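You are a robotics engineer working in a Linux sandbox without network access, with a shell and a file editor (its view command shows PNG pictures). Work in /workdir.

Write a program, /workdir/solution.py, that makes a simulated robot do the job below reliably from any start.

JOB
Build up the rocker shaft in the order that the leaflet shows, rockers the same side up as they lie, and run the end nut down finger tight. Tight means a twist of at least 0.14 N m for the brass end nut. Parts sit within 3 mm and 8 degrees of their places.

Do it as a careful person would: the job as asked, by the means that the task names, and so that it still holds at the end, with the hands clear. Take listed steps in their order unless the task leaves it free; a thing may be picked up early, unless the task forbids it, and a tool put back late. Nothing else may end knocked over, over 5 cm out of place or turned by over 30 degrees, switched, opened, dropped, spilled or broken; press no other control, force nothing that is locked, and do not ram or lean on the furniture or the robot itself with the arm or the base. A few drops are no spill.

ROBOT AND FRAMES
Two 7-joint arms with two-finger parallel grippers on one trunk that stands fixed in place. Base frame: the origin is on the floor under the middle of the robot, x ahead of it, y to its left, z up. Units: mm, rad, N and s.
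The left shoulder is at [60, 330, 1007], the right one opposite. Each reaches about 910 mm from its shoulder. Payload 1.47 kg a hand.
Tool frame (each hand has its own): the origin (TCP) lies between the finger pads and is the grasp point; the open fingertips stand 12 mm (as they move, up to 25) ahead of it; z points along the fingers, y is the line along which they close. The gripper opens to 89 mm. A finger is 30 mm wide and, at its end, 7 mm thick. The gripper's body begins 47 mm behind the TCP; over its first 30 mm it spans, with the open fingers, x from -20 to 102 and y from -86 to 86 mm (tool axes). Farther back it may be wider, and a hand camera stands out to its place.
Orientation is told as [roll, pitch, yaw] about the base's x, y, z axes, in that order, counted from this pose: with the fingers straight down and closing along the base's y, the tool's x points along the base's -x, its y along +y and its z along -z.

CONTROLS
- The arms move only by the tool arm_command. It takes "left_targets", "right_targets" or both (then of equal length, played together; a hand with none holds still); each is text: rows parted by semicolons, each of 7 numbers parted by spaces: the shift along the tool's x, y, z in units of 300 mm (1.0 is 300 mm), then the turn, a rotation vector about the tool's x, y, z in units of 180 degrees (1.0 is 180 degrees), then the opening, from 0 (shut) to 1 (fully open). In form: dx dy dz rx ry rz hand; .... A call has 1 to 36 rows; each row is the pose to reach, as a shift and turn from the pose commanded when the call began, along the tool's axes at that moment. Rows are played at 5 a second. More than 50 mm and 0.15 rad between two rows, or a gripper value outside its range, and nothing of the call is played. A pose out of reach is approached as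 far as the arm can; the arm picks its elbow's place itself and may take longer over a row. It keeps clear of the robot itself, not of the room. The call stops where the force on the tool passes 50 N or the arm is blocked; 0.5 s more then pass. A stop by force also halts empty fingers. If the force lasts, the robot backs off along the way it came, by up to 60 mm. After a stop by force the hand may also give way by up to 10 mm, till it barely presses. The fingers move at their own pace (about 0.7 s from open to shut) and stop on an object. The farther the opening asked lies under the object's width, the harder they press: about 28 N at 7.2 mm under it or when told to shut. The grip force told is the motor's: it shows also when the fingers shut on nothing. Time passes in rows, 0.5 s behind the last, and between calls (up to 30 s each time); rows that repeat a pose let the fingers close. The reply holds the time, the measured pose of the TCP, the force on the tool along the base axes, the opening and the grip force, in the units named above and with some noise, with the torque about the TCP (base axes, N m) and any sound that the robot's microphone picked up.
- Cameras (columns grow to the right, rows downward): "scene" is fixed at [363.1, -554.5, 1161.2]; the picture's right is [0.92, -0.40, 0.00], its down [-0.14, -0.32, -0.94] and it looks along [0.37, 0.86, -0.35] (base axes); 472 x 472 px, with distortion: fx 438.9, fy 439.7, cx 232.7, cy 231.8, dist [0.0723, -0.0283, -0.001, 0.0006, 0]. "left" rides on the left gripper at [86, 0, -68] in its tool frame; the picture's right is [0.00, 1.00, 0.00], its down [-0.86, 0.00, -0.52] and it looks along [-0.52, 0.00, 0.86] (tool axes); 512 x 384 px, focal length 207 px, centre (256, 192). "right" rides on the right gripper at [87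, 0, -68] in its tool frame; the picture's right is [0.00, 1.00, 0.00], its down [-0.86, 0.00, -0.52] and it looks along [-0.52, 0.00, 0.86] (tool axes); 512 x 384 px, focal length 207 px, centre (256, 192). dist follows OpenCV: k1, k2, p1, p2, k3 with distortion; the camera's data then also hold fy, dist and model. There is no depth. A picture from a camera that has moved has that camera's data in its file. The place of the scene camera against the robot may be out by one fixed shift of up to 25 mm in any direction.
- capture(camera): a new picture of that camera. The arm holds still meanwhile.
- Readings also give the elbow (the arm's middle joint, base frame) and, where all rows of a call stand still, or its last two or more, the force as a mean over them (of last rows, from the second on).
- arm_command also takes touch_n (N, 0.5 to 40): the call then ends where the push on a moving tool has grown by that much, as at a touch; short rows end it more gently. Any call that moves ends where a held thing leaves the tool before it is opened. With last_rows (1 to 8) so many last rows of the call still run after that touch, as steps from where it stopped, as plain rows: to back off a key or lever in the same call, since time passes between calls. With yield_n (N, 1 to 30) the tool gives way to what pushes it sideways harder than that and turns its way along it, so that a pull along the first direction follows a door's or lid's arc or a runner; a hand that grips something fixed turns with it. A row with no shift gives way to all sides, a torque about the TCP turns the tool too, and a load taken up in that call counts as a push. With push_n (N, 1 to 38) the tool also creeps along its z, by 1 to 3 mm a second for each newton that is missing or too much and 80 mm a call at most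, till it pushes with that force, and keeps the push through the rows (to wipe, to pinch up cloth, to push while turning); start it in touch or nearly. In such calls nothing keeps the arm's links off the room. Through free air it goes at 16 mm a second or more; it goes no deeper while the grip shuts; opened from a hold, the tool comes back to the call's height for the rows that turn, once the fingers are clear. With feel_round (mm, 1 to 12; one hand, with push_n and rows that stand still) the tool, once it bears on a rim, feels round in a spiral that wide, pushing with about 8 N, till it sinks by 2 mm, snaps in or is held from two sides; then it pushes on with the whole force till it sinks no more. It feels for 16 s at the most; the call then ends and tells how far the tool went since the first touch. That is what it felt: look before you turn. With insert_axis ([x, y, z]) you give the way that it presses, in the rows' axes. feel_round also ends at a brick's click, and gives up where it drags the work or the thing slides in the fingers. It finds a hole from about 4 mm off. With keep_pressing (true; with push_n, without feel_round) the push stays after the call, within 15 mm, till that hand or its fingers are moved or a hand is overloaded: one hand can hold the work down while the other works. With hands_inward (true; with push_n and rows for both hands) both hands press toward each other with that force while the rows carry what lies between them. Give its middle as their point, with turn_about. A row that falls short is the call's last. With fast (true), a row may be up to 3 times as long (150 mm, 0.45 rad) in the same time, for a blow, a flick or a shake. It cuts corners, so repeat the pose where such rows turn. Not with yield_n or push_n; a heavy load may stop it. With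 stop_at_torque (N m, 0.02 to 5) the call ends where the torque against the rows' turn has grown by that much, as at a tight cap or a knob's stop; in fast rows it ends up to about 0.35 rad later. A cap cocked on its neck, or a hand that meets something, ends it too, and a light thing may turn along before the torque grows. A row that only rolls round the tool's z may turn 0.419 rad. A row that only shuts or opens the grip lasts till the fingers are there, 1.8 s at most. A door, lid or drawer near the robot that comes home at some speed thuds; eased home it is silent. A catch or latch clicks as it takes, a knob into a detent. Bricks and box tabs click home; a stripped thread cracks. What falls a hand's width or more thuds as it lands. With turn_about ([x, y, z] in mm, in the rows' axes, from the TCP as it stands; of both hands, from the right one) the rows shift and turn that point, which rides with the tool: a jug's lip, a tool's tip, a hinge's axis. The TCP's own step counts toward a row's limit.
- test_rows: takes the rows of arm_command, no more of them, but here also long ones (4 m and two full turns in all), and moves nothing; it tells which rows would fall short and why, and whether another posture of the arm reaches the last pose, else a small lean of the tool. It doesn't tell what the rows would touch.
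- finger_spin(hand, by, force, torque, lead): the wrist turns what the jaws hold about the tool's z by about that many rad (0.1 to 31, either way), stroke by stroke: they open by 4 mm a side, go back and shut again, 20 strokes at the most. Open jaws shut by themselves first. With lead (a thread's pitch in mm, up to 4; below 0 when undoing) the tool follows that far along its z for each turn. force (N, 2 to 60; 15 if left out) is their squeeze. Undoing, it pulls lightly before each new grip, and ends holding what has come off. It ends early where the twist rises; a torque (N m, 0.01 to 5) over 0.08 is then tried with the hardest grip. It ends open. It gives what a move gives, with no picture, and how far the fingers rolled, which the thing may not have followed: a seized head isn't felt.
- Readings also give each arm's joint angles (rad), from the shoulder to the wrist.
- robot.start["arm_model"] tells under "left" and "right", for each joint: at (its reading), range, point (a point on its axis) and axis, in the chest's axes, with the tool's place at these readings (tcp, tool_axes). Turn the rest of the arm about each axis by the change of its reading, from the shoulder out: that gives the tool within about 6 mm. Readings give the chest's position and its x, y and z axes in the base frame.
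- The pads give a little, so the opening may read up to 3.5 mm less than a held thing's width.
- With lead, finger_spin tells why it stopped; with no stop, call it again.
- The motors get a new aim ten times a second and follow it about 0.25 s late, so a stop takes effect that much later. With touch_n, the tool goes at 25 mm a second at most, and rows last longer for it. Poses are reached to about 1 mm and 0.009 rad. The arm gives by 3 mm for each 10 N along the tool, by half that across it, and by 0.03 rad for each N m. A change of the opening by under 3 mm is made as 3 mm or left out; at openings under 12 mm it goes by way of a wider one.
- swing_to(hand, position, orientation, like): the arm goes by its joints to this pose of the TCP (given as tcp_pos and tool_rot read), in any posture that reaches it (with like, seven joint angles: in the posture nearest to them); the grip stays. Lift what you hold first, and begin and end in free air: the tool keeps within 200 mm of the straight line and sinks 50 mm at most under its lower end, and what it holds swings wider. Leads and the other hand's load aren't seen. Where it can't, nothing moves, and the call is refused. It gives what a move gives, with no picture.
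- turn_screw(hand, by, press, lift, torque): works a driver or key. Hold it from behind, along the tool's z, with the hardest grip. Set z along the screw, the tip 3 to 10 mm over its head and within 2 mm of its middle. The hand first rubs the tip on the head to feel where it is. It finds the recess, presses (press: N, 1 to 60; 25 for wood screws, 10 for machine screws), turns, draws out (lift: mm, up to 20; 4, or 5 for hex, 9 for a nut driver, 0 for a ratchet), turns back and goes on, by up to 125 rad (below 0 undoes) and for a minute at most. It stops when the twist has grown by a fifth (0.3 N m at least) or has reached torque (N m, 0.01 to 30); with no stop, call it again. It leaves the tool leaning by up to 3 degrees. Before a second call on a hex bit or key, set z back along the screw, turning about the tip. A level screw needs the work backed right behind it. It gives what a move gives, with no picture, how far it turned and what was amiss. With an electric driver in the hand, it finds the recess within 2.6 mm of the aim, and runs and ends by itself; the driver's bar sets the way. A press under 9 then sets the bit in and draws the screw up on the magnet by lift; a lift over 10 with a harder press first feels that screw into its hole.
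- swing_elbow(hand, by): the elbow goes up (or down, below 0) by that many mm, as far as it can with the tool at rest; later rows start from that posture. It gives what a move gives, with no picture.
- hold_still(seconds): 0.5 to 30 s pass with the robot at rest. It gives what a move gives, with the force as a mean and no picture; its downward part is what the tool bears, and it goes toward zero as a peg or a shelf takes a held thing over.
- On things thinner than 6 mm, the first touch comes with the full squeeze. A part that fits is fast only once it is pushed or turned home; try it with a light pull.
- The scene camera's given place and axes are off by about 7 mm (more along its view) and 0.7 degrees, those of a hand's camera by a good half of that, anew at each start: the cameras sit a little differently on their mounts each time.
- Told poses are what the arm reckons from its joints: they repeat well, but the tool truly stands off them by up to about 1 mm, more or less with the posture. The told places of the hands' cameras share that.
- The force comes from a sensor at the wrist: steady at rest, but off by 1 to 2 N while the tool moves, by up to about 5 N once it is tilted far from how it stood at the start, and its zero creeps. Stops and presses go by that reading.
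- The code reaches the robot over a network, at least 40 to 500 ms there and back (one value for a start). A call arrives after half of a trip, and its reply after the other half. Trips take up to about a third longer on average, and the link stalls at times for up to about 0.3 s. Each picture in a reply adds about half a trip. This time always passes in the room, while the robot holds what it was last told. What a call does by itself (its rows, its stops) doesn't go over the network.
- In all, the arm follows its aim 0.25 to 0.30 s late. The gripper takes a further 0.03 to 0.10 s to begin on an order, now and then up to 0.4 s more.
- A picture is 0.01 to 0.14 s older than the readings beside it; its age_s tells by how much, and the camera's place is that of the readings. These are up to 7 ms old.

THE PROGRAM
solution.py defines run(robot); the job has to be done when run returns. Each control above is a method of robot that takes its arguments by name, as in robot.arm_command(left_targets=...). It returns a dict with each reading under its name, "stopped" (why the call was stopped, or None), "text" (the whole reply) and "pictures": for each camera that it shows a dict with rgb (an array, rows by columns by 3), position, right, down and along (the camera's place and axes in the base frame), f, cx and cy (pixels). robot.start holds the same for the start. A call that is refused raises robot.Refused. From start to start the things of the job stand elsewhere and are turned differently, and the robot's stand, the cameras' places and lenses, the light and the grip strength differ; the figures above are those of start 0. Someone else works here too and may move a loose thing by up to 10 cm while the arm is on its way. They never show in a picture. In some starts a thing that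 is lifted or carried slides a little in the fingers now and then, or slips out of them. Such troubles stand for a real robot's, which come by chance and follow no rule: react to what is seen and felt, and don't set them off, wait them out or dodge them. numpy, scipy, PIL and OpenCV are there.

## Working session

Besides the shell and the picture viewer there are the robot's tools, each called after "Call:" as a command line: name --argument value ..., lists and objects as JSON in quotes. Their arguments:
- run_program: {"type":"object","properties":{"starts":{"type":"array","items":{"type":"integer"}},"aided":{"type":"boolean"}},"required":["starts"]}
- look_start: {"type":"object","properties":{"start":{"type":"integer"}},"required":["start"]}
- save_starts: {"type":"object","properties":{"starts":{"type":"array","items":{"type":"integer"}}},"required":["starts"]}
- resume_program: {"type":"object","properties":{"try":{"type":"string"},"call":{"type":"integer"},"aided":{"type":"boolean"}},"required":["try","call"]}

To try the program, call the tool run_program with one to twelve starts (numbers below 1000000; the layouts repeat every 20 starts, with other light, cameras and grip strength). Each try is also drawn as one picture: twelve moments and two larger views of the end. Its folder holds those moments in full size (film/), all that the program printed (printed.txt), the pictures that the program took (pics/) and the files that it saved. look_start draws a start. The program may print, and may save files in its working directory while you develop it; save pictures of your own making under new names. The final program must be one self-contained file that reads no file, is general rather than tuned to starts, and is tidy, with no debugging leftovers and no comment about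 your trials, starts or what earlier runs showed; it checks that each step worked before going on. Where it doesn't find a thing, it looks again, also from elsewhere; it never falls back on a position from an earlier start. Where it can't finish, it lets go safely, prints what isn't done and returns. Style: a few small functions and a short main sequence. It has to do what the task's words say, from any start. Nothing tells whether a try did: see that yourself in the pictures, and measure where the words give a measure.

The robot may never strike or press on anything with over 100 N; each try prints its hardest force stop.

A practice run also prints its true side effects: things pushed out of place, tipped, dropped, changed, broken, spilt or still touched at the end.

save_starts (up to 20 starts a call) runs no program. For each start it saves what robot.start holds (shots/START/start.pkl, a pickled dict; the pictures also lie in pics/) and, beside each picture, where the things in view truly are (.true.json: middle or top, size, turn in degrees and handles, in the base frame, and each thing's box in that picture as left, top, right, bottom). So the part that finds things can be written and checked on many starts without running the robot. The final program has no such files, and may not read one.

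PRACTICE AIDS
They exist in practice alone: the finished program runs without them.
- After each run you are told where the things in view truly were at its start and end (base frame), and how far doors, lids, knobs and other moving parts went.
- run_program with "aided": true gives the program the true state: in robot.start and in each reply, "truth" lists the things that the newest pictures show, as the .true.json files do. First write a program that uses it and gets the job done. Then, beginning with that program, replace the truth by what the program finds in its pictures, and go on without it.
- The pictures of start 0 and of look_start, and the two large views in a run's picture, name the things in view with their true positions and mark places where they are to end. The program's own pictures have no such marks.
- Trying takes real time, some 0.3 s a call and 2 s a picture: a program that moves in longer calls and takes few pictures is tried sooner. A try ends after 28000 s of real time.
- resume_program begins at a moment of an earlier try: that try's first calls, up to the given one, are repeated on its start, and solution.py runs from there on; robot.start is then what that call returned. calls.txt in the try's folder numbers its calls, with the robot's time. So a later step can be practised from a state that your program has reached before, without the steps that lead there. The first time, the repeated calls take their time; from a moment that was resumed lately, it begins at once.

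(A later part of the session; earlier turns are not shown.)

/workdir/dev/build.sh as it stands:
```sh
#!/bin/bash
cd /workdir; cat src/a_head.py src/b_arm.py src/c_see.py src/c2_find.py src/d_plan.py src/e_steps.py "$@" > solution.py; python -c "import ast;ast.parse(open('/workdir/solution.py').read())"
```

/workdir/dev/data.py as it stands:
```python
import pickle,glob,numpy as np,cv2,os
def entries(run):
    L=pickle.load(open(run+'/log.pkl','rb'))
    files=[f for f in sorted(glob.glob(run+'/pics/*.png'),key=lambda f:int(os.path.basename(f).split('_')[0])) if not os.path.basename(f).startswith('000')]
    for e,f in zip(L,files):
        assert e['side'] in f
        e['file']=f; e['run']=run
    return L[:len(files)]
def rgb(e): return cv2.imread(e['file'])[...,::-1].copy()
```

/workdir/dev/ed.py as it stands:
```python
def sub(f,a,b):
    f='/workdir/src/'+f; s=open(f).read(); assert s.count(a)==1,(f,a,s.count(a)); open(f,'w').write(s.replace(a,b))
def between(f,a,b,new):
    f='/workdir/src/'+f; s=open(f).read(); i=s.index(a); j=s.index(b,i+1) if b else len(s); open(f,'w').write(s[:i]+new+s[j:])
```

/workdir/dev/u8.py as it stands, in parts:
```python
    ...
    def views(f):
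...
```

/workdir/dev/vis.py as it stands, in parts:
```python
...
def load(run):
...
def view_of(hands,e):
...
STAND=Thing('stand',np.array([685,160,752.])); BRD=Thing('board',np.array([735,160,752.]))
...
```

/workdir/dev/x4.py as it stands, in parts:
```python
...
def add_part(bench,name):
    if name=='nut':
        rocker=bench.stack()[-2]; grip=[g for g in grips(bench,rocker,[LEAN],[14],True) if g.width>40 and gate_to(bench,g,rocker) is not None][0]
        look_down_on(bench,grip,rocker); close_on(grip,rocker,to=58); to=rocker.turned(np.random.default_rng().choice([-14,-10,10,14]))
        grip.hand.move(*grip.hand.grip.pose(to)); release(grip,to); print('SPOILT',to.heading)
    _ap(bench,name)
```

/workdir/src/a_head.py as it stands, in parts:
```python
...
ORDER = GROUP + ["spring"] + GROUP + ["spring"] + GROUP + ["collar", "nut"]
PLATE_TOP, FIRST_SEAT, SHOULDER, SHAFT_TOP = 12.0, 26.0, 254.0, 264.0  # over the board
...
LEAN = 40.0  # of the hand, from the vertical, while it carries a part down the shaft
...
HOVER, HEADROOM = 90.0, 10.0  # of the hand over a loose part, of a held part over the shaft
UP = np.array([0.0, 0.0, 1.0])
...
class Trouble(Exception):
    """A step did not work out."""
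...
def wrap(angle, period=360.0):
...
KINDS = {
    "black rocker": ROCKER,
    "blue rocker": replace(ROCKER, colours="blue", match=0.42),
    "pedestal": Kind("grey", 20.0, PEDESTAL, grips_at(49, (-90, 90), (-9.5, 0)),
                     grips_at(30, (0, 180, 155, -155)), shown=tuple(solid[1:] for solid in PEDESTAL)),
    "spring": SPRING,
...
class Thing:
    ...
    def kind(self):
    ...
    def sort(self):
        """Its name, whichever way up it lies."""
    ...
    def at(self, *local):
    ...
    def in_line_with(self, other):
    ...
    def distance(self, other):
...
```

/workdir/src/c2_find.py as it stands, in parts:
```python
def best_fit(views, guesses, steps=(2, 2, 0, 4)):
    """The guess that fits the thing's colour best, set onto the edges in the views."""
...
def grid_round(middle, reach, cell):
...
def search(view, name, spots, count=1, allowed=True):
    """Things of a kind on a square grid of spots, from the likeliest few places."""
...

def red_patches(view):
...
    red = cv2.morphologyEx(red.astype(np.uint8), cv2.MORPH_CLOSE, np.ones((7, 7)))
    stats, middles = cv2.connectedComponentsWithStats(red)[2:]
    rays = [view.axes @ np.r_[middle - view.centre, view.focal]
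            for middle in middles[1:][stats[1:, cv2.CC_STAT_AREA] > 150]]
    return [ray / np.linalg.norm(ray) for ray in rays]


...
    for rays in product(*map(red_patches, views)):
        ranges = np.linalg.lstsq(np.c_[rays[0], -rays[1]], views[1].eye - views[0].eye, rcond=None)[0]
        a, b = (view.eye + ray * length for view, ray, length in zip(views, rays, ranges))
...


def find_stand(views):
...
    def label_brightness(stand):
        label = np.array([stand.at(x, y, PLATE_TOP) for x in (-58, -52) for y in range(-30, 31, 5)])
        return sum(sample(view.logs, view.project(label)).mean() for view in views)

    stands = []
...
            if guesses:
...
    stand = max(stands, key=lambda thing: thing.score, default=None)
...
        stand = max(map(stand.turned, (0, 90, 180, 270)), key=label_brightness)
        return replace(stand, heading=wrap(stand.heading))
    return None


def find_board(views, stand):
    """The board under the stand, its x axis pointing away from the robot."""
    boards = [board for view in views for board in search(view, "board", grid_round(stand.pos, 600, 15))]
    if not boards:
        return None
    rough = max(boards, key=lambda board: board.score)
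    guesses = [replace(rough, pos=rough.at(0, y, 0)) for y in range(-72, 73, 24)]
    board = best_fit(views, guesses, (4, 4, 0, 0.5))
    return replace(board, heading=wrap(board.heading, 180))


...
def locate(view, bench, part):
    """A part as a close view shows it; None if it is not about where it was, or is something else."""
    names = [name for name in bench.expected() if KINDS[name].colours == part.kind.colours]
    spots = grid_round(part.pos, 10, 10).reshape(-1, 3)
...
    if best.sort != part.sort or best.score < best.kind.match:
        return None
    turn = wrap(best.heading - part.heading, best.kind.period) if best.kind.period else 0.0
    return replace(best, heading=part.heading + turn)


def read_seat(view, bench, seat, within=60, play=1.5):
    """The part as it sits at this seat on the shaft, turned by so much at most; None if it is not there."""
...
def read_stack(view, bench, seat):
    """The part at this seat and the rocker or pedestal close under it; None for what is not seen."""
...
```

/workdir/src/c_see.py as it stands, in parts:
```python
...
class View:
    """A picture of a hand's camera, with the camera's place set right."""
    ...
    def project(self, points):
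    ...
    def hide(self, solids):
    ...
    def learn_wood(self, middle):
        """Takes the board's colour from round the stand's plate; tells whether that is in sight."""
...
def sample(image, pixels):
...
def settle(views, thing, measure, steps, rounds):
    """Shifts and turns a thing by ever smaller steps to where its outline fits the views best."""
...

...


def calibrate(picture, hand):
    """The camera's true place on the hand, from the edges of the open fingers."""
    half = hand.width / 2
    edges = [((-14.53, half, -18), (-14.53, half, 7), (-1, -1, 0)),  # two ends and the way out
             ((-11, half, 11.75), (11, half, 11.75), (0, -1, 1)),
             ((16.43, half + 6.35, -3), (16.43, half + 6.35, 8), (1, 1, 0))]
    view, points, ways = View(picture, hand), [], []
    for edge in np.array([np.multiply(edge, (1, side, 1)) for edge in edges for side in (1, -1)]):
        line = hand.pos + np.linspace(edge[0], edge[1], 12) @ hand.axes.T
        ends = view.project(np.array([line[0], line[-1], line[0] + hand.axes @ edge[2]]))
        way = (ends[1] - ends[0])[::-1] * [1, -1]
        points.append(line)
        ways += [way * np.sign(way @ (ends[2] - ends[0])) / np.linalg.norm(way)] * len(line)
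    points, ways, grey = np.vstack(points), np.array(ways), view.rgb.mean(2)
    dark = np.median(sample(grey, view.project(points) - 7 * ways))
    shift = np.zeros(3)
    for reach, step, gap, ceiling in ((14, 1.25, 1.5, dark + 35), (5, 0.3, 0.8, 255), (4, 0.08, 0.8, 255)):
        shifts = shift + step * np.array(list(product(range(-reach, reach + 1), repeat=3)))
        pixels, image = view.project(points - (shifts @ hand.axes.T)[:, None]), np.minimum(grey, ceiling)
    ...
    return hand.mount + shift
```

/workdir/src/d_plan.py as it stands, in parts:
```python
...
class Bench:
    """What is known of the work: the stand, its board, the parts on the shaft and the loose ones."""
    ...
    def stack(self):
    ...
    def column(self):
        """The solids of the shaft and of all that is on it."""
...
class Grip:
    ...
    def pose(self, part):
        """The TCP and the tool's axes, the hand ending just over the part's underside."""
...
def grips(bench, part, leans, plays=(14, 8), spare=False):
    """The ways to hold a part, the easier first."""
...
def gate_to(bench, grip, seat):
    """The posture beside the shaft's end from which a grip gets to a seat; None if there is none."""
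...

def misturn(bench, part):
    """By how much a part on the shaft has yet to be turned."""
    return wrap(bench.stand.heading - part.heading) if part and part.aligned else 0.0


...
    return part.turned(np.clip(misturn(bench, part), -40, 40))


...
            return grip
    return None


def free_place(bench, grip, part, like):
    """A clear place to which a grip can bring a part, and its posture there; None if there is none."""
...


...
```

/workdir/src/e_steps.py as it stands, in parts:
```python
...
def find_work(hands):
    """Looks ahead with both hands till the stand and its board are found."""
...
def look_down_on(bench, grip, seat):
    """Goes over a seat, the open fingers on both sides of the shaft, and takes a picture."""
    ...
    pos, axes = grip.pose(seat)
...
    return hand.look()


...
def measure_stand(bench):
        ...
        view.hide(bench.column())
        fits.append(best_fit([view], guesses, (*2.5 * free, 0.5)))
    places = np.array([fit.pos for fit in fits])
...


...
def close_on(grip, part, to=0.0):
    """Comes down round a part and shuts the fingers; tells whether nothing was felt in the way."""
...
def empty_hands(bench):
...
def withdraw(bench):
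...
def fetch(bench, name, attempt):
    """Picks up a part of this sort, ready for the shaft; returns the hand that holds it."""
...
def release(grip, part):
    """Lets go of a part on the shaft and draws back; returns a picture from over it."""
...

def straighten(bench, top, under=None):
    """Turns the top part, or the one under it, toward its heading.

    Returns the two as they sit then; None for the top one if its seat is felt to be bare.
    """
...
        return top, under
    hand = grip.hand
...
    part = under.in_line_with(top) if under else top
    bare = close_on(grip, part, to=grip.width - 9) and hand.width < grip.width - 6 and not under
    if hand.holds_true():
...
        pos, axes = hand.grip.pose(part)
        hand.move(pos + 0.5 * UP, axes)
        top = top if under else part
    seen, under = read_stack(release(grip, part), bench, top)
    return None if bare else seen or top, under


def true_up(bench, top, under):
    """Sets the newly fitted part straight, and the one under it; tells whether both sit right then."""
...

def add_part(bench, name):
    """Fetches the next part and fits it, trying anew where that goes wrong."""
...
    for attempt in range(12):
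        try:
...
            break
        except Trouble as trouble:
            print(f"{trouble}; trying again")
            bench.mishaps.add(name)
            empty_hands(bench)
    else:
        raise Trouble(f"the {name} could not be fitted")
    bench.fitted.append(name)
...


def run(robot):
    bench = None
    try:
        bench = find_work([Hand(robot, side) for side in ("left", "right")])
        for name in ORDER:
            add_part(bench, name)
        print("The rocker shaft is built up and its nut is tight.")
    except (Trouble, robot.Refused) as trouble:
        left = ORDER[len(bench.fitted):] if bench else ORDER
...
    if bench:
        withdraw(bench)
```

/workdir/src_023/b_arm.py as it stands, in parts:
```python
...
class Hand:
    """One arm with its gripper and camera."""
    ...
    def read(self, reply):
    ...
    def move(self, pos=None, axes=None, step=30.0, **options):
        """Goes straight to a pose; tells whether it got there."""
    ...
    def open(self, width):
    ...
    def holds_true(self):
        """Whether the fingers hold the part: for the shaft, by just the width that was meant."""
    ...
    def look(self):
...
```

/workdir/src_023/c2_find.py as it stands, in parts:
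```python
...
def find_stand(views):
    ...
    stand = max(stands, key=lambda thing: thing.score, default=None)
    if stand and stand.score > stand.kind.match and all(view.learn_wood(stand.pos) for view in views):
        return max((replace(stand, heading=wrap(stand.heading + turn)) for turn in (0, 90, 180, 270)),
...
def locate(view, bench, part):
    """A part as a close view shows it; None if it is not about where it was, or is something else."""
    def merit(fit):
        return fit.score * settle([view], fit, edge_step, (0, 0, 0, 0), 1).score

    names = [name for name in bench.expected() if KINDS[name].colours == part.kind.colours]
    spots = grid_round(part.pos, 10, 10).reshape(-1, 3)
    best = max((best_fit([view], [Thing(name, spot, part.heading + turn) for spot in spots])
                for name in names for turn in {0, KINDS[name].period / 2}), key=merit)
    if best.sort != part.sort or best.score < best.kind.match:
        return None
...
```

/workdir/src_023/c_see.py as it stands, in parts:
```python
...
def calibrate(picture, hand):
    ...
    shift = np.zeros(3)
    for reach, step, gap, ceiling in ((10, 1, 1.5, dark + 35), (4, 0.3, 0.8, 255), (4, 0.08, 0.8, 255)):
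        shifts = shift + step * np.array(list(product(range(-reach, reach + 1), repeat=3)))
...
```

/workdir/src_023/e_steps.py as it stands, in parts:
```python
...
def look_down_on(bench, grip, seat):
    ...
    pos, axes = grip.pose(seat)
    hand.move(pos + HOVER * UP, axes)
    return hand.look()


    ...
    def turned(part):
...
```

```bash
cd /workdir; grep -n "for reach, step" src/c_see.py; cat > /tmp/e.py <<'EOF'
exec(open('dev/ed.py').read())
sub('c_see.py','''((10, 1, 1.5, dark + 35), (4, 0.3, 0.8, 255)''','''((14, 1.25, 1.5, dark + 35), (5, 0.3, 0.8, 255)''')
sub('c_see.py','''def calibrate(''','''def score(view, thing, measure=colour_step):
    """How well a thing fits a view just as it stands."""
    return settle([view], thing, measure, (0, 0, 0, 0), 1).score


def calibrate(''')
sub('c2_find.py','''    def merit(fit):
        return fit.score * settle([view], fit, edge_step, (0, 0, 0, 0), 1).score

''','')
sub('c2_find.py','''    best = max((best_fit([view], [Thing(name, spot, part.heading + turn) for spot in spots])
                for name in names for turn in {0, KINDS[name].period / 2}), key=merit)
''','''    fits = [best_fit([view], [Thing(name, spot, part.heading + turn) for spot in spots])
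            for name in names for turn in {0, KINDS[name].period / 2}]
    best = max(fits, key=lambda fit: fit.score * score(view, fit, edge_step))
''')
between('c2_find.py','def red_patches(','def find_board','''def red_patches(view):
    """The ways from the camera to the larger patches that are red against the picture's mean colour."""
    tint = view.logs - np.log(view.rgb[view.free > 0].mean(0) + 6)
    red = (tint[..., 0] - tint[..., 1:].max(2) > 0.28) & (view.free > 0)
    red = cv2.morphologyEx(red.astype(np.uint8), cv2.MORPH_CLOSE, np.ones((7, 7)))
    stats, middles = cv2.connectedComponentsWithStats(red)[2:]
    rays = [view.axes @ np.r_[middle - view.centre, view.focal]
            for middle in middles[1:][stats[1:, cv2.CC_STAT_AREA] > 150]]
    return [ray / np.linalg.norm(ray) for ray in rays]


def red_places(views):
    """The places within reach where two views both show something red."""
    for rays in product(*map(red_patches, views)):
        ranges = np.linalg.lstsq(np.c_[rays[0], -rays[1]], views[1].eye - views[0].eye, rcond=None)[0]
        a, b = (view.eye + ray * length for view, ray, length in zip(views, rays, ranges))
        if np.linalg.norm(a - b) < 40 and 150 < min(ranges) and max(ranges) < 1100:
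            yield (a + b) / 2


def find_stand(views):
    """The stand, whose red plate has to fit both views; the label on the plate tells its heading."""
    def label_brightness(stand):
        label = np.array([stand.at(x, y, PLATE_TOP) for x in (-58, -52) for y in range(-30, 31, 5)])
        return sum(sample(view.logs, view.project(label)).mean() for view in views)

    stands = []
    for place in red_places(views):
        if all(view.learn_wood(place) for view in views):
            guesses = [guess for view, rise in product(views, range(-36, 37, 12))
                       for guess in search(view, "stand", grid_round(place + rise * UP, 200, 4))]
            if guesses:
                stand = best_fit(views, guesses, (4, 4, 4, 4))
                stands.append(replace(stand, score=min(score(view, stand) for view in views)))
    stand = max(stands, key=lambda thing: thing.score, default=None)
    if stand and stand.score > 0.3 and all(view.learn_wood(stand.pos) for view in views):
        stand = max(map(stand.turned, (0, 90, 180, 270)), key=label_brightness)
        return replace(stand, heading=wrap(stand.heading))
    return None


''')
sub('d_plan.py','''def free_place(''','''def misturn(bench, part):
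    """By how much a part on the shaft has yet to be turned."""
    return wrap(bench.stand.heading - part.heading) if part and part.aligned else 0.0


def righted(bench, part):
    """The part after one turn of the hand toward its heading."""
    return part.turned(np.clip(misturn(bench, part), -40, 40))


def turning_grip(bench, part, covered):
    """A grip that can turn a part on the shaft, askew if need be; a wide one where another part covers it."""
    for skew, grip in product((0, 12, -12), grips(bench, part, [LEAN], [14], spare=True)):
        grip = replace(grip, heading=grip.heading + skew)
        suits = grip.width > 40 if covered else not grip.point[1]
        if suits and all(gate_to(bench, grip, it) is not None for it in (part, righted(bench, part))):
            return grip
    return None


def free_place(''')
f='e_steps.py'
between(f,'def misturn(','def true_up','''def straighten(bench, top, under=None):
    """Turns the top part, or the one under it, toward its heading.

    Returns the two as they sit then; None for the top one if its seat is felt to be bare.
    """
    grip = turning_grip(bench, under or top, covered=bool(under))
    if grip is None:
        return top, under
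    hand = grip.hand
    top = read_seat(look_down_on(bench, grip, under or top), bench, top, within=0) or top
    part = under.in_line_with(top) if under else top
    bare = close_on(grip, part, to=grip.width - 9) and hand.width < grip.width - 6 and not under
    if hand.holds_true():
        part = righted(bench, part)
        pos, axes = hand.grip.pose(part)
        hand.move(pos + 0.5 * UP, axes)
        top = top if under else part
    seen, under = read_stack(release(grip, part), bench, top)
    return None if bare else seen or top, under


''')
sub(f,'''    hand.move(pos + HOVER * UP, axes)
    return hand.look()
''','''    caution = {} if bench.measured else {"touch_n": 6}
    hand.move(pos + HOVER * UP, axes, **caution)
    return hand.look()
''')
between(f,'def add_part(',None,'''def add_part(bench, name):
    """Fetches the next part and fits it, trying anew where that goes wrong."""
    fit = fit_nut if name == "nut" else fit_part
    for attempt in range(12):
        try:
            straight = fit(bench, fetch(bench, name, attempt))
            break
        except Trouble as trouble:
            print(f"{trouble}; trying again")
            bench.mishaps.add(name)
            empty_hands(bench)
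    else:
        raise Trouble(f"the {name} could not be fitted")
    bench.fitted.append(name)
    if not straight:
        raise Trouble(f"the {name} or the part under it does not sit straight")


def run(robot):
    bench = None
    try:
        bench = find_work([Hand(robot, side) for side in ("left", "right")])
        for name in ORDER:
            add_part(bench, name)
        print("The rocker shaft is built up and its nut is tight.")
    except (Trouble, robot.Refused) as trouble:
        left = ORDER[len(bench.fitted):] if bench else ORDER
        print(f"Not done: {trouble}. Still to be fitted: {', '.join(left) or 'nothing'}.")
    if bench:
        withdraw(bench)
''')
EOF
python /tmp/e.py && dev/build.sh dev/rec.py dev/log.py
cat > dev/w9.py <<'EOF'
# first finding of stand and board, as taken and with extra colour casts / exposure
import os; os.environ['OMP_NUM_THREADS']='1'; os.environ['OPENBLAS_NUM_THREADS']='1'
exec(open('dev/vis.py').read()); cv2.setNumThreads(1)
from multiprocessing import Pool
runs={}
for run in sorted(glob.glob('runs/0[12]*')):
    if glob.glob(run+'/log.pkl'):
        L=entries(run)
        if len(L)>1 and L[0]['who'].endswith('find_work'): runs[run.split('start')[1]]=run
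def job(a):
    run,k=a; hands,L=load(run); rng=np.random.default_rng(hash((k,int(run.split('start')[1])))%10**6); views=[]
    for e in L[:2]:
        h=hands[e['side']]; h.read(e['read']); im=rgb(e).astype(float)
        if k: im=np.clip(im*np.exp(rng.normal(0,.13,3)+rng.normal(-.1,.25)),0,255)
        views.append(View(dict(e['pic'],rgb=im),h))
    t=time.process_time(); s=find_stand(views); b=s and find_board(views,s); t=time.process_time()-t
    return run,k,s,b,t
with Pool(os.cpu_count()) as p: R=p.map(job,list(product(runs.values(),range(int(sys.argv[1])))))
E=np.array([[*(s.pos-STAND.pos),s.heading,s.score,*(b.pos-BRD.pos)[:2],b.heading,t] for r,k,s,b,t in R if s and b])
print(len(R),len(E),'\nmin',E.min(0),'\nmed',np.median(E,0),'\nmax',E.max(0))
for r,k,s,b,t in R:
    if not(s and b) or abs(s.pos-STAND.pos).max()>12 or abs(s.heading)>5 or b.distance(BRD)>25: print(r,k,s,b)
EOF
nproc; time python dev/w9.py 4 | cut -c1-250
```

```text
124:    for reach, step, gap, ceiling in ((10, 1, 1.5, dark + 35), (4, 0.3, 0.8, 255), (4, 0.08, 0.8, 255)):
2
148 31 
min [ 1.45 -4.76 -7.96 -0.8   0.31  0.75 -8.36 -0.65  0.86] 
med [ 5.   -1.43 -2.45 -0.2   0.38  4.01 -6.13 -0.03  1.58] 
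max [ 9.24  1.31  1.33  0.8   0.53  6.01 -1.99  0.58  1.94]
runs/013_start14 0 None None
runs/013_start14 1 None None
runs/013_start14 2 None None
runs/013_start14 3 None None
runs/013_start15 0 None None
runs/013_start15 1 None None
runs/013_start15 2 None None
runs/013_start15 3 None None
runs/019_start16 0 None None
runs/019_start16 1 None None
runs/019_start16 2 None None
runs/019_start16 3 None None
runs/013_start17 2 None None
runs/023_start12 0 None None
runs/023_start12 1 None None
runs/023_start12 2 None None
runs/023_start12 3 None None
runs/023_start3 0 None None
runs/023_start3 1 None None
runs/023_start3 2 None None
runs/023_start3 3 None None
runs/017_start0 0 None None
runs/017_start0 1 None None
runs/017_start0 2 None None
runs/017_start0 3 None None
runs/017_start1 0 None None
runs/017_start1 1 None None
runs/017_start1 2 None None
runs/017_start1 3 None None
runs/022_start2 0 None None
runs/022_start2 1 None None
runs/022_start2 2 None None
runs/022_start2 3 None None
runs/017_start4 0 None None
runs/017_start4 1 None None
runs/017_start4 2 None None
runs/017_start4 3 None None
runs/017_start5 0 None None
runs/017_start5 1 None None
runs/017_start5 2 None None
runs/017_start5 3 None None
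runs/017_start6 0 None None
runs/017_start6 2 None None
runs/019_start18 0 None None
runs/019_start18 1 None None
runs/019_start18 2 None None
runs/019_start18 3 None None
runs/019_start19 0 None None
runs/019_start19 1 None None
runs/019_start19 2 None None
runs/019_start19 3 None None
runs/019_start20 0 None None
runs/019_start20 1 None None
runs/019_start20 2 None None
runs/019_start20 3 None None
runs/019_start21 0 None None
runs/019_start21 1 None None
runs/019_start21 2 None None
runs/019_start21 3 None None
runs/019_start22 0 None None
runs/019_start22 1 None None
runs/019_start22 2 None None
runs/019_start22 3 None None
runs/023_start24 0 None None
runs/023_start24 1 None None
runs/023_start24 2 None None
runs/023_start24 3 None None
runs/019_start25 0 None None
runs/019_start25 1 None None
runs/019_start25 2 None None
runs/019_start25 3 None None
runs/022_start26 0 None None
runs/022_start26 1 None None
runs/022_start26 2 None None
runs/022_start26 3 None None
runs/020_start27 0 None None
runs/020_start27 1 None None
runs/020_start27 2 None None
runs/022_start9 0 None None
runs/022_start9 1 None None
runs/022_start9 2 None None
runs/022_start9 3 None None
runs/023_start29 0 None None
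runs/023_start29 1 None None
runs/023_start29 2 None None
runs/023_start29 3 None None
runs/023_start30 0 None None
runs/023_start30 1 None None
runs/023_start30 2 None None
runs/023_start30 3 None None
runs/023_start31 0 None None
runs/023_start31 2 None None
runs/023_start31 3 None None
runs/023_start34 0 None None
runs/023_start34 1 None None
runs/023_start34 2 None None
runs/023_start34 3 None None
runs/023_start35 0 None None
runs/023_start35 1 None None
runs/023_start35 2 None None
runs/023_start35 3 None None
runs/023_start36 3 None None
runs/023_start37 0 None None
runs/023_start37 1 None None
runs/023_start37 2 None None
runs/023_start37 3 None None
runs/024_start38 3 None None
runs/024_start39 1 None None
runs/024_start39 3 None None
runs/024_start42 0 None None
runs/024_start42 1 None None
runs/024_start42 2 None None
runs/024_start42 3 None None
runs/024_start43 0 None None
runs/024_start43 1 None None
runs/024_start43 2 None None
runs/024_start43 3 None None
real	1m53.755s
user	3m34.291s
sys	0m8.068s
```

```bash
cd /workdir; cat > dev/w10.py <<'EOF'
exec(open('dev/vis.py').read())
for run in ['runs/023_start3','runs/023_start29','runs/023_start30','runs/024_start41','runs/024_start42','runs/017_start0','runs/022_start26','runs/020_start27']:
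    hands,L=load(run); views=[view_of(hands,e) for e in L[:2]]
    for place in red_places(views):
        if all(v.learn_wood(place) for v in views):
            G=[g for v,rise in product(views,range(-36,37,12)) for g in search(v,'stand',grid_round(place+rise*UP,200,4))]
            if not G: print(run,place,'no guesses'); continue
            rough=max((settle(views,g,colour_step,(4,4,4,4),3) for g in G),key=lambda t:t.score); s=best_fit(views,G,(4,4,4,4))
            print(run[5:],place,len(G),'rough',rough.pos,np.array([score(v,rough) for v in views]),'fine',s.pos,np.array([score(v,s) for v in views]))
EOF
python dev/w10.py
```

```text
023_start3 [682.05 161.53 748.47] 12 rough [712.05 142.73 726.47] [0.71 0.22] fine [718.05 138.93 727.67] [0.4  0.18]
runs/023_start3 [974.69 -78.14 783.9 ] no guesses
023_start3 [ 551.74 -271.47  968.46] 1 rough [384.94 -91.07 992.46] [-0.    0.26] fine [388.94 -86.67 995.26] [-0.01 -0.12]
023_start29 [687.24 158.25 751.87] 12 rough [736.24 233.25 711.87] [0.21 0.73] fine [737.64 232.25 716.87] [0.13 0.57]
runs/023_start29 [979.62 -67.17 792.08] no guesses
runs/023_start29 [ 775.59  107.19 1033.29] no guesses
runs/023_start29 [ 814.37  150.42 1042.71] no guesses
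023_start30 [684.42 161.86 748.72] 11 rough [717.42 140.46 723.72] [0.68 0.22] fine [722.02 137.46 725.72] [0.42 0.17]
runs/023_start30 [960.46  46.6  781.89] no guesses
runs/023_start30 [ 541.61 -236.26  969.42] no guesses
024_start41 [690.69 161.77 748.08] 13 rough [692.49 156.77 751.08] [0.6  0.45] fine [689.49 158.97 751.28] [0.53 0.48]
runs/024_start41 [974.42  89.3  786.48] no guesses
runs/024_start41 [ 753.08  127.59 1023.72] no guesses
runs/024_start41 [ 782.51  162.43 1041.42] no guesses
runs/024_start41 [ 889.9   113.59 1072.33] no guesses
024_start42 [684.98 166.55 757.36] 12 rough [707.78 202.75 740.36] [0.29 0.64] fine [702.98 196.75 741.96] [0.25 0.58]
017_start0 [684.88 163.5  752.13] 12 rough [710.08 144.7  729.13] [0.72 0.16] fine [716.08 142.1  729.73] [0.42 0.2 ]
022_start26 [691.74 160.01 751.25] 12 rough [713.54 143.01 728.25] [0.71 0.21] fine [719.54 139.61 729.85] [0.38 0.2 ]
runs/022_start26 [ 746.4   134.88 1037.6 ] no guesses
020_start27 [683.42 162.55 752.14] 11 rough [716.42 140.95 727.14] [0.7 0.2] fine [722.42 137.55 728.14] [0.41 0.17]
runs/020_start27 [1016.85   70.42  786.63] no guesses
```

```bash
cd /workdir; cat > /tmp/e.py <<'EOF'
exec(open('dev/ed.py').read())
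between('c2_find.py','''            guesses = [guess for view, rise''','''    stand = max(stands, key''','''            guesses = [Thing("stand", place + rise * UP, heading)
                       for rise in (-8, 0, 8) for heading in range(0, 90, 15)]
            stand = best_fit(views, guesses, (4, 4, 4, 4))
            stands.append(replace(stand, score=min(score(view, stand) for view in views)))
''')
sub('c2_find.py','stand.score > 0.3 and','stand.score > stand.kind.match and')
EOF
python /tmp/e.py; time python dev/w9.py 4 | cut -c1-250 | head -40
```

```text
148 143 
min [ -3.61  -8.44  -9.66  -0.6    0.23  -3.91 -11.84  -0.62   0.74] 
med [ 4.49 -1.56 -2.17  0.    0.33  2.68 -4.96  0.    1.86] 
max [11.22  6.38  6.98  1.    0.53 10.18 11.37  0.78  3.7 ]
runs/019_start16 3 None None
runs/017_start5 2 None None
runs/017_start6 2 None None
runs/023_start34 1 None None
runs/023_start37 1 None None
real	2m54.171s
user	5m26.684s
sys	0m9.250s
```

```bash
cd /workdir; cat > /tmp/e.py <<'EOF'
exec(open('dev/ed.py').read())
sub('c2_find.py','''            stands.append(replace(stand, score=min(score(view, stand) for view in views)))
''','''            scores = [settle([view], stand, colour_step, (2, 2, 0, 0), 1).score for view in views]
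            stands.append(replace(stand, score=min(scores)))
''')
sub('c2_find.py','stand.score > stand.kind.match and','stand.score > 0.33 and')
sub('c_see.py','''def score(view, thing, measure=colour_step):
    """How well a thing fits a view just as it stands."""
    return settle([view], thing, measure, (0, 0, 0, 0), 1).score


''','')
sub('c2_find.py','''    best = max(fits, key=lambda fit: fit.score * score(view, fit, edge_step))
''','''    best = max(fits, key=lambda fit: fit.score * settle([view], fit, edge_step, (0, 0, 0, 0), 1).score)
''')
EOF
python /tmp/e.py; time python dev/w9.py 4 | cut -c1-250 | head -30
cat > dev/w11.py <<'EOF'
exec(open('dev/vis.py').read())
hands,L=load('runs/024_start43')
b=Bench(list(hands.values()),STAND,BRD); b.fitted=ORDER[:-1]
for idx,cov in ((10,1),(9,1),(9,0),(8,0),(10,0),(1,0),(0,1)):
    out=[]
    for hd in (-60,-40,-25,-19,-14,-10,-7,7,14,25,60):
        g=turning_grip(b,b.stack()[idx].turned(hd),cov); out.append('%d:%s'%(hd,g and g.hand.side[0]+str(g.heading)))
    print(ORDER[idx],cov,' '.join(out))
EOF
python dev/w11.py
```

```text
148 125 
min [ -3.61  -8.44  -9.66  -0.6    0.33  -3.91 -11.84  -0.62   0.72] 
med [ 4.5  -1.23 -0.95  0.    0.41  2.17 -4.96 -0.03  1.91] 
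max [11.22  6.38  6.98  1.    0.59 10.18 11.37  0.78  3.7 ]
runs/013_start14 1 None None
runs/019_start16 3 None None
runs/017_start1 0 None None
runs/017_start1 1 None None
runs/017_start1 2 None None
runs/017_start1 3 None None
runs/017_start5 2 None None
runs/017_start5 3 None None
runs/017_start6 2 None None
runs/019_start18 0 None None
runs/019_start18 1 None None
runs/019_start19 1 None None
runs/019_start21 3 None None
runs/023_start24 0 None None
runs/023_start24 1 None None
runs/022_start26 1 None None
runs/023_start34 1 None None
runs/023_start37 0 None None
runs/023_start37 1 None None
runs/023_start37 3 None None
runs/024_start43 0 None None
runs/024_start43 1 None None
runs/024_start43 2 None None
blue rocker 1 -60:l0 -40:l0 -25:l0 -19:l12 -14:l12 -10:l0 -7:l0 7:l0 14:l0 25:l0 60:l0
pedestal 1 -60:l90 -40:None -25:r78 -19:l-78 -14:l-78 -10:l-90 -7:l-90 7:l-90 14:l-90 25:l-90 60:l-90
pedestal 0 -60:l0 -40:l0 -25:l0 -19:l12 -14:l12 -10:l-90 -7:l-90 7:l-90 14:l-90 25:l-90 60:l-90
black rocker 0 -60:l68 -40:l68 -25:l-68 -19:l-68 -14:l-68 -10:l-68 -7:l-68 7:l-68 14:l-68 25:l-90 60:l-112
blue rocker 0 -60:l68 -40:l68 -25:l-68 -19:l-68 -14:l-68 -10:l-68 -7:l-68 7:l-68 14:l-68 25:l-90 60:l-112
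pedestal 0 -60:l0 -40:l0 -25:l0 -19:l12 -14:l12 -10:l-90 -7:l-90 7:l-90 14:l-90 25:l-90 60:l-90
black rocker 1 -60:l0 -40:l0 -25:l0 -19:l12 -14:l12 -10:l0 -7:l0 7:l0 14:l0 25:l0 60:l0
real	2m49.469s
user	5m18.391s
sys	0m8.820s
```

```bash
cd /workdir; cat > /tmp/e.py <<'EOF'
exec(open('dev/ed.py').read())
sub('c2_find.py','''            scores = [settle([view], stand, colour_step, (2, 2, 0, 0), 1).score for view in views]
            stands.append(replace(stand, score=min(scores)))
''','''            stands.append(replace(stand, score=min(score(view, stand) for view in views)))
''')
sub('c2_find.py','stand.score > 0.33 and','stand.score > 0.17 and')
sub('c_see.py','''def calibrate(''','''def score(view, thing, measure=colour_step):
    """How well a thing fits a view just as it stands."""
    return settle([view], thing, measure, (0, 0, 0, 0), 1).score


def calibrate(''')
sub('c2_find.py','''fit.score * settle([view], fit, edge_step, (0, 0, 0, 0), 1).score)''','''fit.score * score(view, fit, edge_step))''')
EOF
python /tmp/e.py; python dev/w9.py 4 | cut -c1-250 | head -30
```

```text
148 144 
min [ -3.61  -8.44  -9.66  -0.6    0.18  -3.91 -11.84  -0.62   0.65] 
med [ 4.47 -1.53 -2.13  0.    0.33  2.55 -4.92  0.    1.63] 
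max [11.22  7.53  6.98  1.    0.53 10.18 12.08  0.78  3.87]
runs/019_start16 3 None None
runs/017_start5 2 None None
runs/017_start6 2 None None
runs/023_start37 1 None None
```

```bash
cd /workdir; cat > dev/w12.py <<'EOF'
exec(open('dev/vis.py').read())
for run,k in (('runs/019_start16',3),('runs/017_start5',2),('runs/017_start6',2),('runs/023_start37',1)):
    hands,L=load(run); rng=np.random.default_rng(hash((k,int(run.split('start')[1])))%10**6); views=[]; G=[]
    for e in L[:2]:
        h=hands[e['side']]; h.read(e['read']); g=np.exp(rng.normal(0,.13,3)+rng.normal(-.1,.25)); G.append(g); views.append(View(dict(e['pic'],rgb=np.clip(rgb(e)*g,0,255)),h))
    P=[p for p in red_places(views) if np.linalg.norm(p-STAND.pos)<80]
    [v.learn_wood(STAND.pos) for v in views]
    print(run,G,P,[np.exp(h.wood)-6 for h in hands.values()],[round(score(v,STAND),2) for v in views])
W=[]
for run in sorted(glob.glob('runs/02[34]*')+glob.glob('runs/019*')):
    hands,L=load(run)
    for e in L[:2]: view_of(hands,e).learn_wood(STAND.pos); W.append(np.exp(hands[e['side']].wood)-6)
W=np.array(W); print('real wood min',W.min(0),'max',W.max(0)); r=np.log(W[:,0]/W[:,1]); b=np.log(W[:,2]/W[:,1]); print(np.sort(r),np.sort(b))
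EOF
python dev/w12.py
```

```text
runs/019_start16 [array([0.72, 0.78, 0.76]), array([1.29, 1.69, 1.31])] [array([687.31, 156.93, 748.32])] [array([124.95, 122.89,  90.18], dtype=float32), array([254.24, 254.93, 178.81], dtype=float32)] [np.float64(0.29), np.float64(0.1)]
runs/017_start5 [array([0.99, 1.03, 1.05]), array([1.35, 1.72, 1.88])] [array([681.3 , 161.69, 750.89])] [array([226.7 , 207.17, 155.98], dtype=float32), array([254.95, 254.98, 248.27], dtype=float32)] [np.float64(0.34), np.float64(0.03)]
runs/017_start6 [array([1.48, 1.7 , 1.19]), array([0.91, 1.43, 1.22])] [array([687.33, 161.21, 749.93])] [array([255.  , 255.  , 171.54], dtype=float32), array([159.21, 213.04, 134.06], dtype=float32)] [np.float64(0.09), np.float64(0.43)]
runs/023_start37 [array([0.79, 0.83, 0.91]), array([0.79, 1.04, 0.89])] [array([689.91, 159.68, 750.61])] [array([149.36, 134.89, 112.67], dtype=float32), array([132.56, 161.43, 101.71], dtype=float32)] [np.float64(0.35), np.float64(0.33)]
real wood min [121.6  116.17  79.11] max [217.39 185.23 136.14]
[-0.18 -0.01  0.09  0.09  0.09  0.1   0.11  0.11  0.11  0.11  0.12  0.12  0.12  0.12  0.12  0.12  0.13  0.13  0.13  0.13  0.13  0.14  0.14  0.14  0.14  0.14  0.14  0.14
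  0.14  0.14  0.15  0.15  0.15  0.15  0.16  0.16  0.16  0.16  0.16  0.16  0.16  0.17  0.17  0.17  0.17  0.17  0.17  0.18  0.18  0.18  0.18  0.18  0.19  0.19  0.19  0.2
  0.2   0.2   0.2   0.2 ] [-0.42 -0.41 -0.41 -0.41 -0.41 -0.4  -0.4  -0.39 -0.39 -0.39 -0.37 -0.37 -0.37 -0.37 -0.37 -0.37 -0.36 -0.36 -0.36 -0.36 -0.35 -0.35 -0.34 -0.34 -0.34 -0.34 -0.34 -0.34
 -0.34 -0.34 -0.33 -0.33 -0.33 -0.33 -0.33 -0.33 -0.33 -0.33 -0.32 -0.32 -0.32 -0.32 -0.32 -0.31 -0.31 -0.31 -0.31 -0.31 -0.3  -0.3  -0.29 -0.29 -0.29 -0.28 -0.28 -0.27
 -0.27 -0.24 -0.22 -0.16]
```

```bash
cd /workdir; cat > dev/w13.py <<'EOF'
exec(open('dev/vis.py').read())
for run,k in (('runs/023_start37',1),):
    hands,L=load(run); rng=np.random.default_rng(hash((k,int(run.split('start')[1])))%10**6); views=[]
    for e in L[:2]:
        h=hands[e['side']]; h.read(e['read']); g=np.exp(rng.normal(0,.13,3)+rng.normal(-.1,.25)); views.append(View(dict(e['pic'],rgb=np.clip(rgb(e)*g,0,255)),h))
    for place in red_places(views):
        if all(v.learn_wood(place) for v in views):
            G=[Thing("stand", place + rise * UP, heading) for rise in (-8, 0, 8) for heading in range(0, 90, 15)]
            rough=max((settle(views,g,colour_step,(4,4,4,4),3) for g in G),key=lambda t:t.score); s=best_fit(views,G,(4,4,4,4))
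            print(place,'rough',rough.pos,np.array([score(v,rough) for v in views]),'fine',s.pos,s.heading,np.array([score(v,s) for v in views]))
EOF
python dev/w13.py
```

```text
[689.91 159.68 750.61] rough [703.91 147.68 736.61] [0.7  0.16] fine [698.11 146.68 739.41] 0.2 [0.58 0.15]
[ 995.92  340.4  1037.7 ] rough [ 999.92  338.4  1048.7 ] [0.04 0.  ] fine [1005.12  336.   1046.7 ] 9.600000000000001 [0.03 0.  ]
[ 553.94 -268.34  969.9 ] rough [ 565.94 -273.34  976.9 ] [0.04 0.18] fine [ 571.54 -268.14  974.1 ] 1.2 [0.05 0.14]
[ 778.53  105.17 1041.05] rough [ 780.53  107.17 1022.05] [0.15 0.  ] fine [ 786.53  101.17 1025.65] 52.800000000000004 [ 0.09 -0.  ]
[ 823.19  152.57 1053.56] rough [ 833.19  158.57 1064.56] [ 0.04 -0.  ] fine [ 839.19  156.57 1065.36] 59.0 [ 0.04 -0.  ]
```

```bash
cd /workdir; cat > /tmp/e.py <<'EOF'
exec(open('dev/ed.py').read())
between('c2_find.py','''            guesses = [Thing("stand", place + rise''','''            stands.append(''','''            guesses = [Thing("stand", place, heading) for heading in range(0, 90, 15)]
            stand = best_fit(views, guesses, (2, 2, 2, 4))
''')
sub('c2_find.py','stand.score > 0.17 and','stand.score > 0.2 and')
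EOF
python /tmp/e.py; python dev/w9.py 6 | cut -c1-250 | head -30
```

```text
222 219 
min [ -5.42  -8.18 -10.95  -4.2    0.23  -3.82 -11.05  -0.62   0.34] 
med [ 3.53 -1.75 -1.99  0.    0.34  1.77 -4.6   0.    0.8 ] 
max [11.22 11.03  6.52  4.    0.53  8.98 12.88  0.83  1.49]
runs/019_start16 3 None None
runs/017_start5 2 None None
runs/017_start6 2 None None
```

```bash
cd /workdir; sed -i 's/fits.append(best_fit(\[view\], guesses, (\*2.5 \* free, 0.5)))/fits.append(best_fit([view], guesses, (*2.5 * free, 1.5)))/' src/e_steps.py; grep -n "2.5 \* free" src/e_steps.py; cat > dev/w14.py <<'EOF'
import os; os.environ['OMP_NUM_THREADS']='1'; os.environ['OPENBLAS_NUM_THREADS']='1'
exec(open('dev/vis.py').read()); cv2.setNumThreads(1)
from multiprocessing import Pool
runs={}
for run in sorted(glob.glob('runs/019*')+glob.glob('runs/02*')):
    L=entries(run)
    if len(L)>3 and L[0]['who'].endswith('find_work') and 'start41' not in run and 'measure' in L[2]['who']+L[3]['who']+'measure': runs[run.split('start')[1]]=run
def job(a):
    run,k=a; hands,L=load(run); rng=np.random.default_rng(k*1000+int(run.split('start')[1]))
    for e in L[:2]: view_of(hands,e).learn_wood(STAND.pos)
    st=Thing('stand',STAND.pos+rng.uniform(-12,12,3),rng.uniform(-4.5,4.5)); b=Bench(list(hands.values()),st,BRD)
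    G=[replace(st,pos=st.pos+s) for s in product((-9,0,9),repeat=3)]; F=[]
    for e in L[2:4]:
        v=view_of(hands,e); v.hide(b.column()); F.append(best_fit([v],G,(2.5,2.5,2.5,1.5)))
    return [*(np.mean([f.pos for f in F],0)-STAND.pos),np.mean([f.heading for f in F]),min(f.score for f in F),np.ptp([f.pos for f in F],0).max()]
with Pool(2) as p: R=np.array(p.map(job,list(product(runs.values(),range(3)))))
print(len(R),'\nmin',R.min(0),'\nmed',np.median(R,0),'\nmax',R.max(0))
EOF
python dev/w14.py
```

```text
101:        fits.append(best_fit([view], guesses, (*2.5 * free, 1.5)))
84 
min [-0.55 -2.31 -1.55 -0.46  0.42  0.62] 
med [ 0.61 -0.05 -0.52  0.01  0.53  2.75] 
max [2.79 1.98 0.63 0.47 0.61 6.38]
```

```bash
cd /workdir; sed -i 's/choice(\[-14,-10,10,14\])/choice([-17,-14,-11,12])/; s/grip=\[g for g in grips(bench,rocker,\[LEAN\],\[14\],True).*$/grip=turning_grip(bench,rocker.turned(-14),True)/' dev/x4.py; cat dev/x4.py; dev/build.sh dev/rec.py dev/log.py dev/x4.py; python -m pyflakes solution.py 2>/dev/null | head
```

```text
# ---- dev test: leave the top rocker turned before the nut, so that the last check has work to do
_fn=fit_nut; _ap=add_part
def add_part(bench,name):
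    if name=='nut':
        rocker=bench.stack()[-2]; grip=turning_grip(bench,rocker.turned(-14),True)
        look_down_on(bench,grip,rocker); close_on(grip,rocker,to=58); to=rocker.turned(np.random.default_rng().choice([-17,-14,-11,12]))
        grip.hand.move(*grip.hand.grip.pose(to)); release(grip,to); print('SPOILT',to.heading)
    _ap(bench,name)
```

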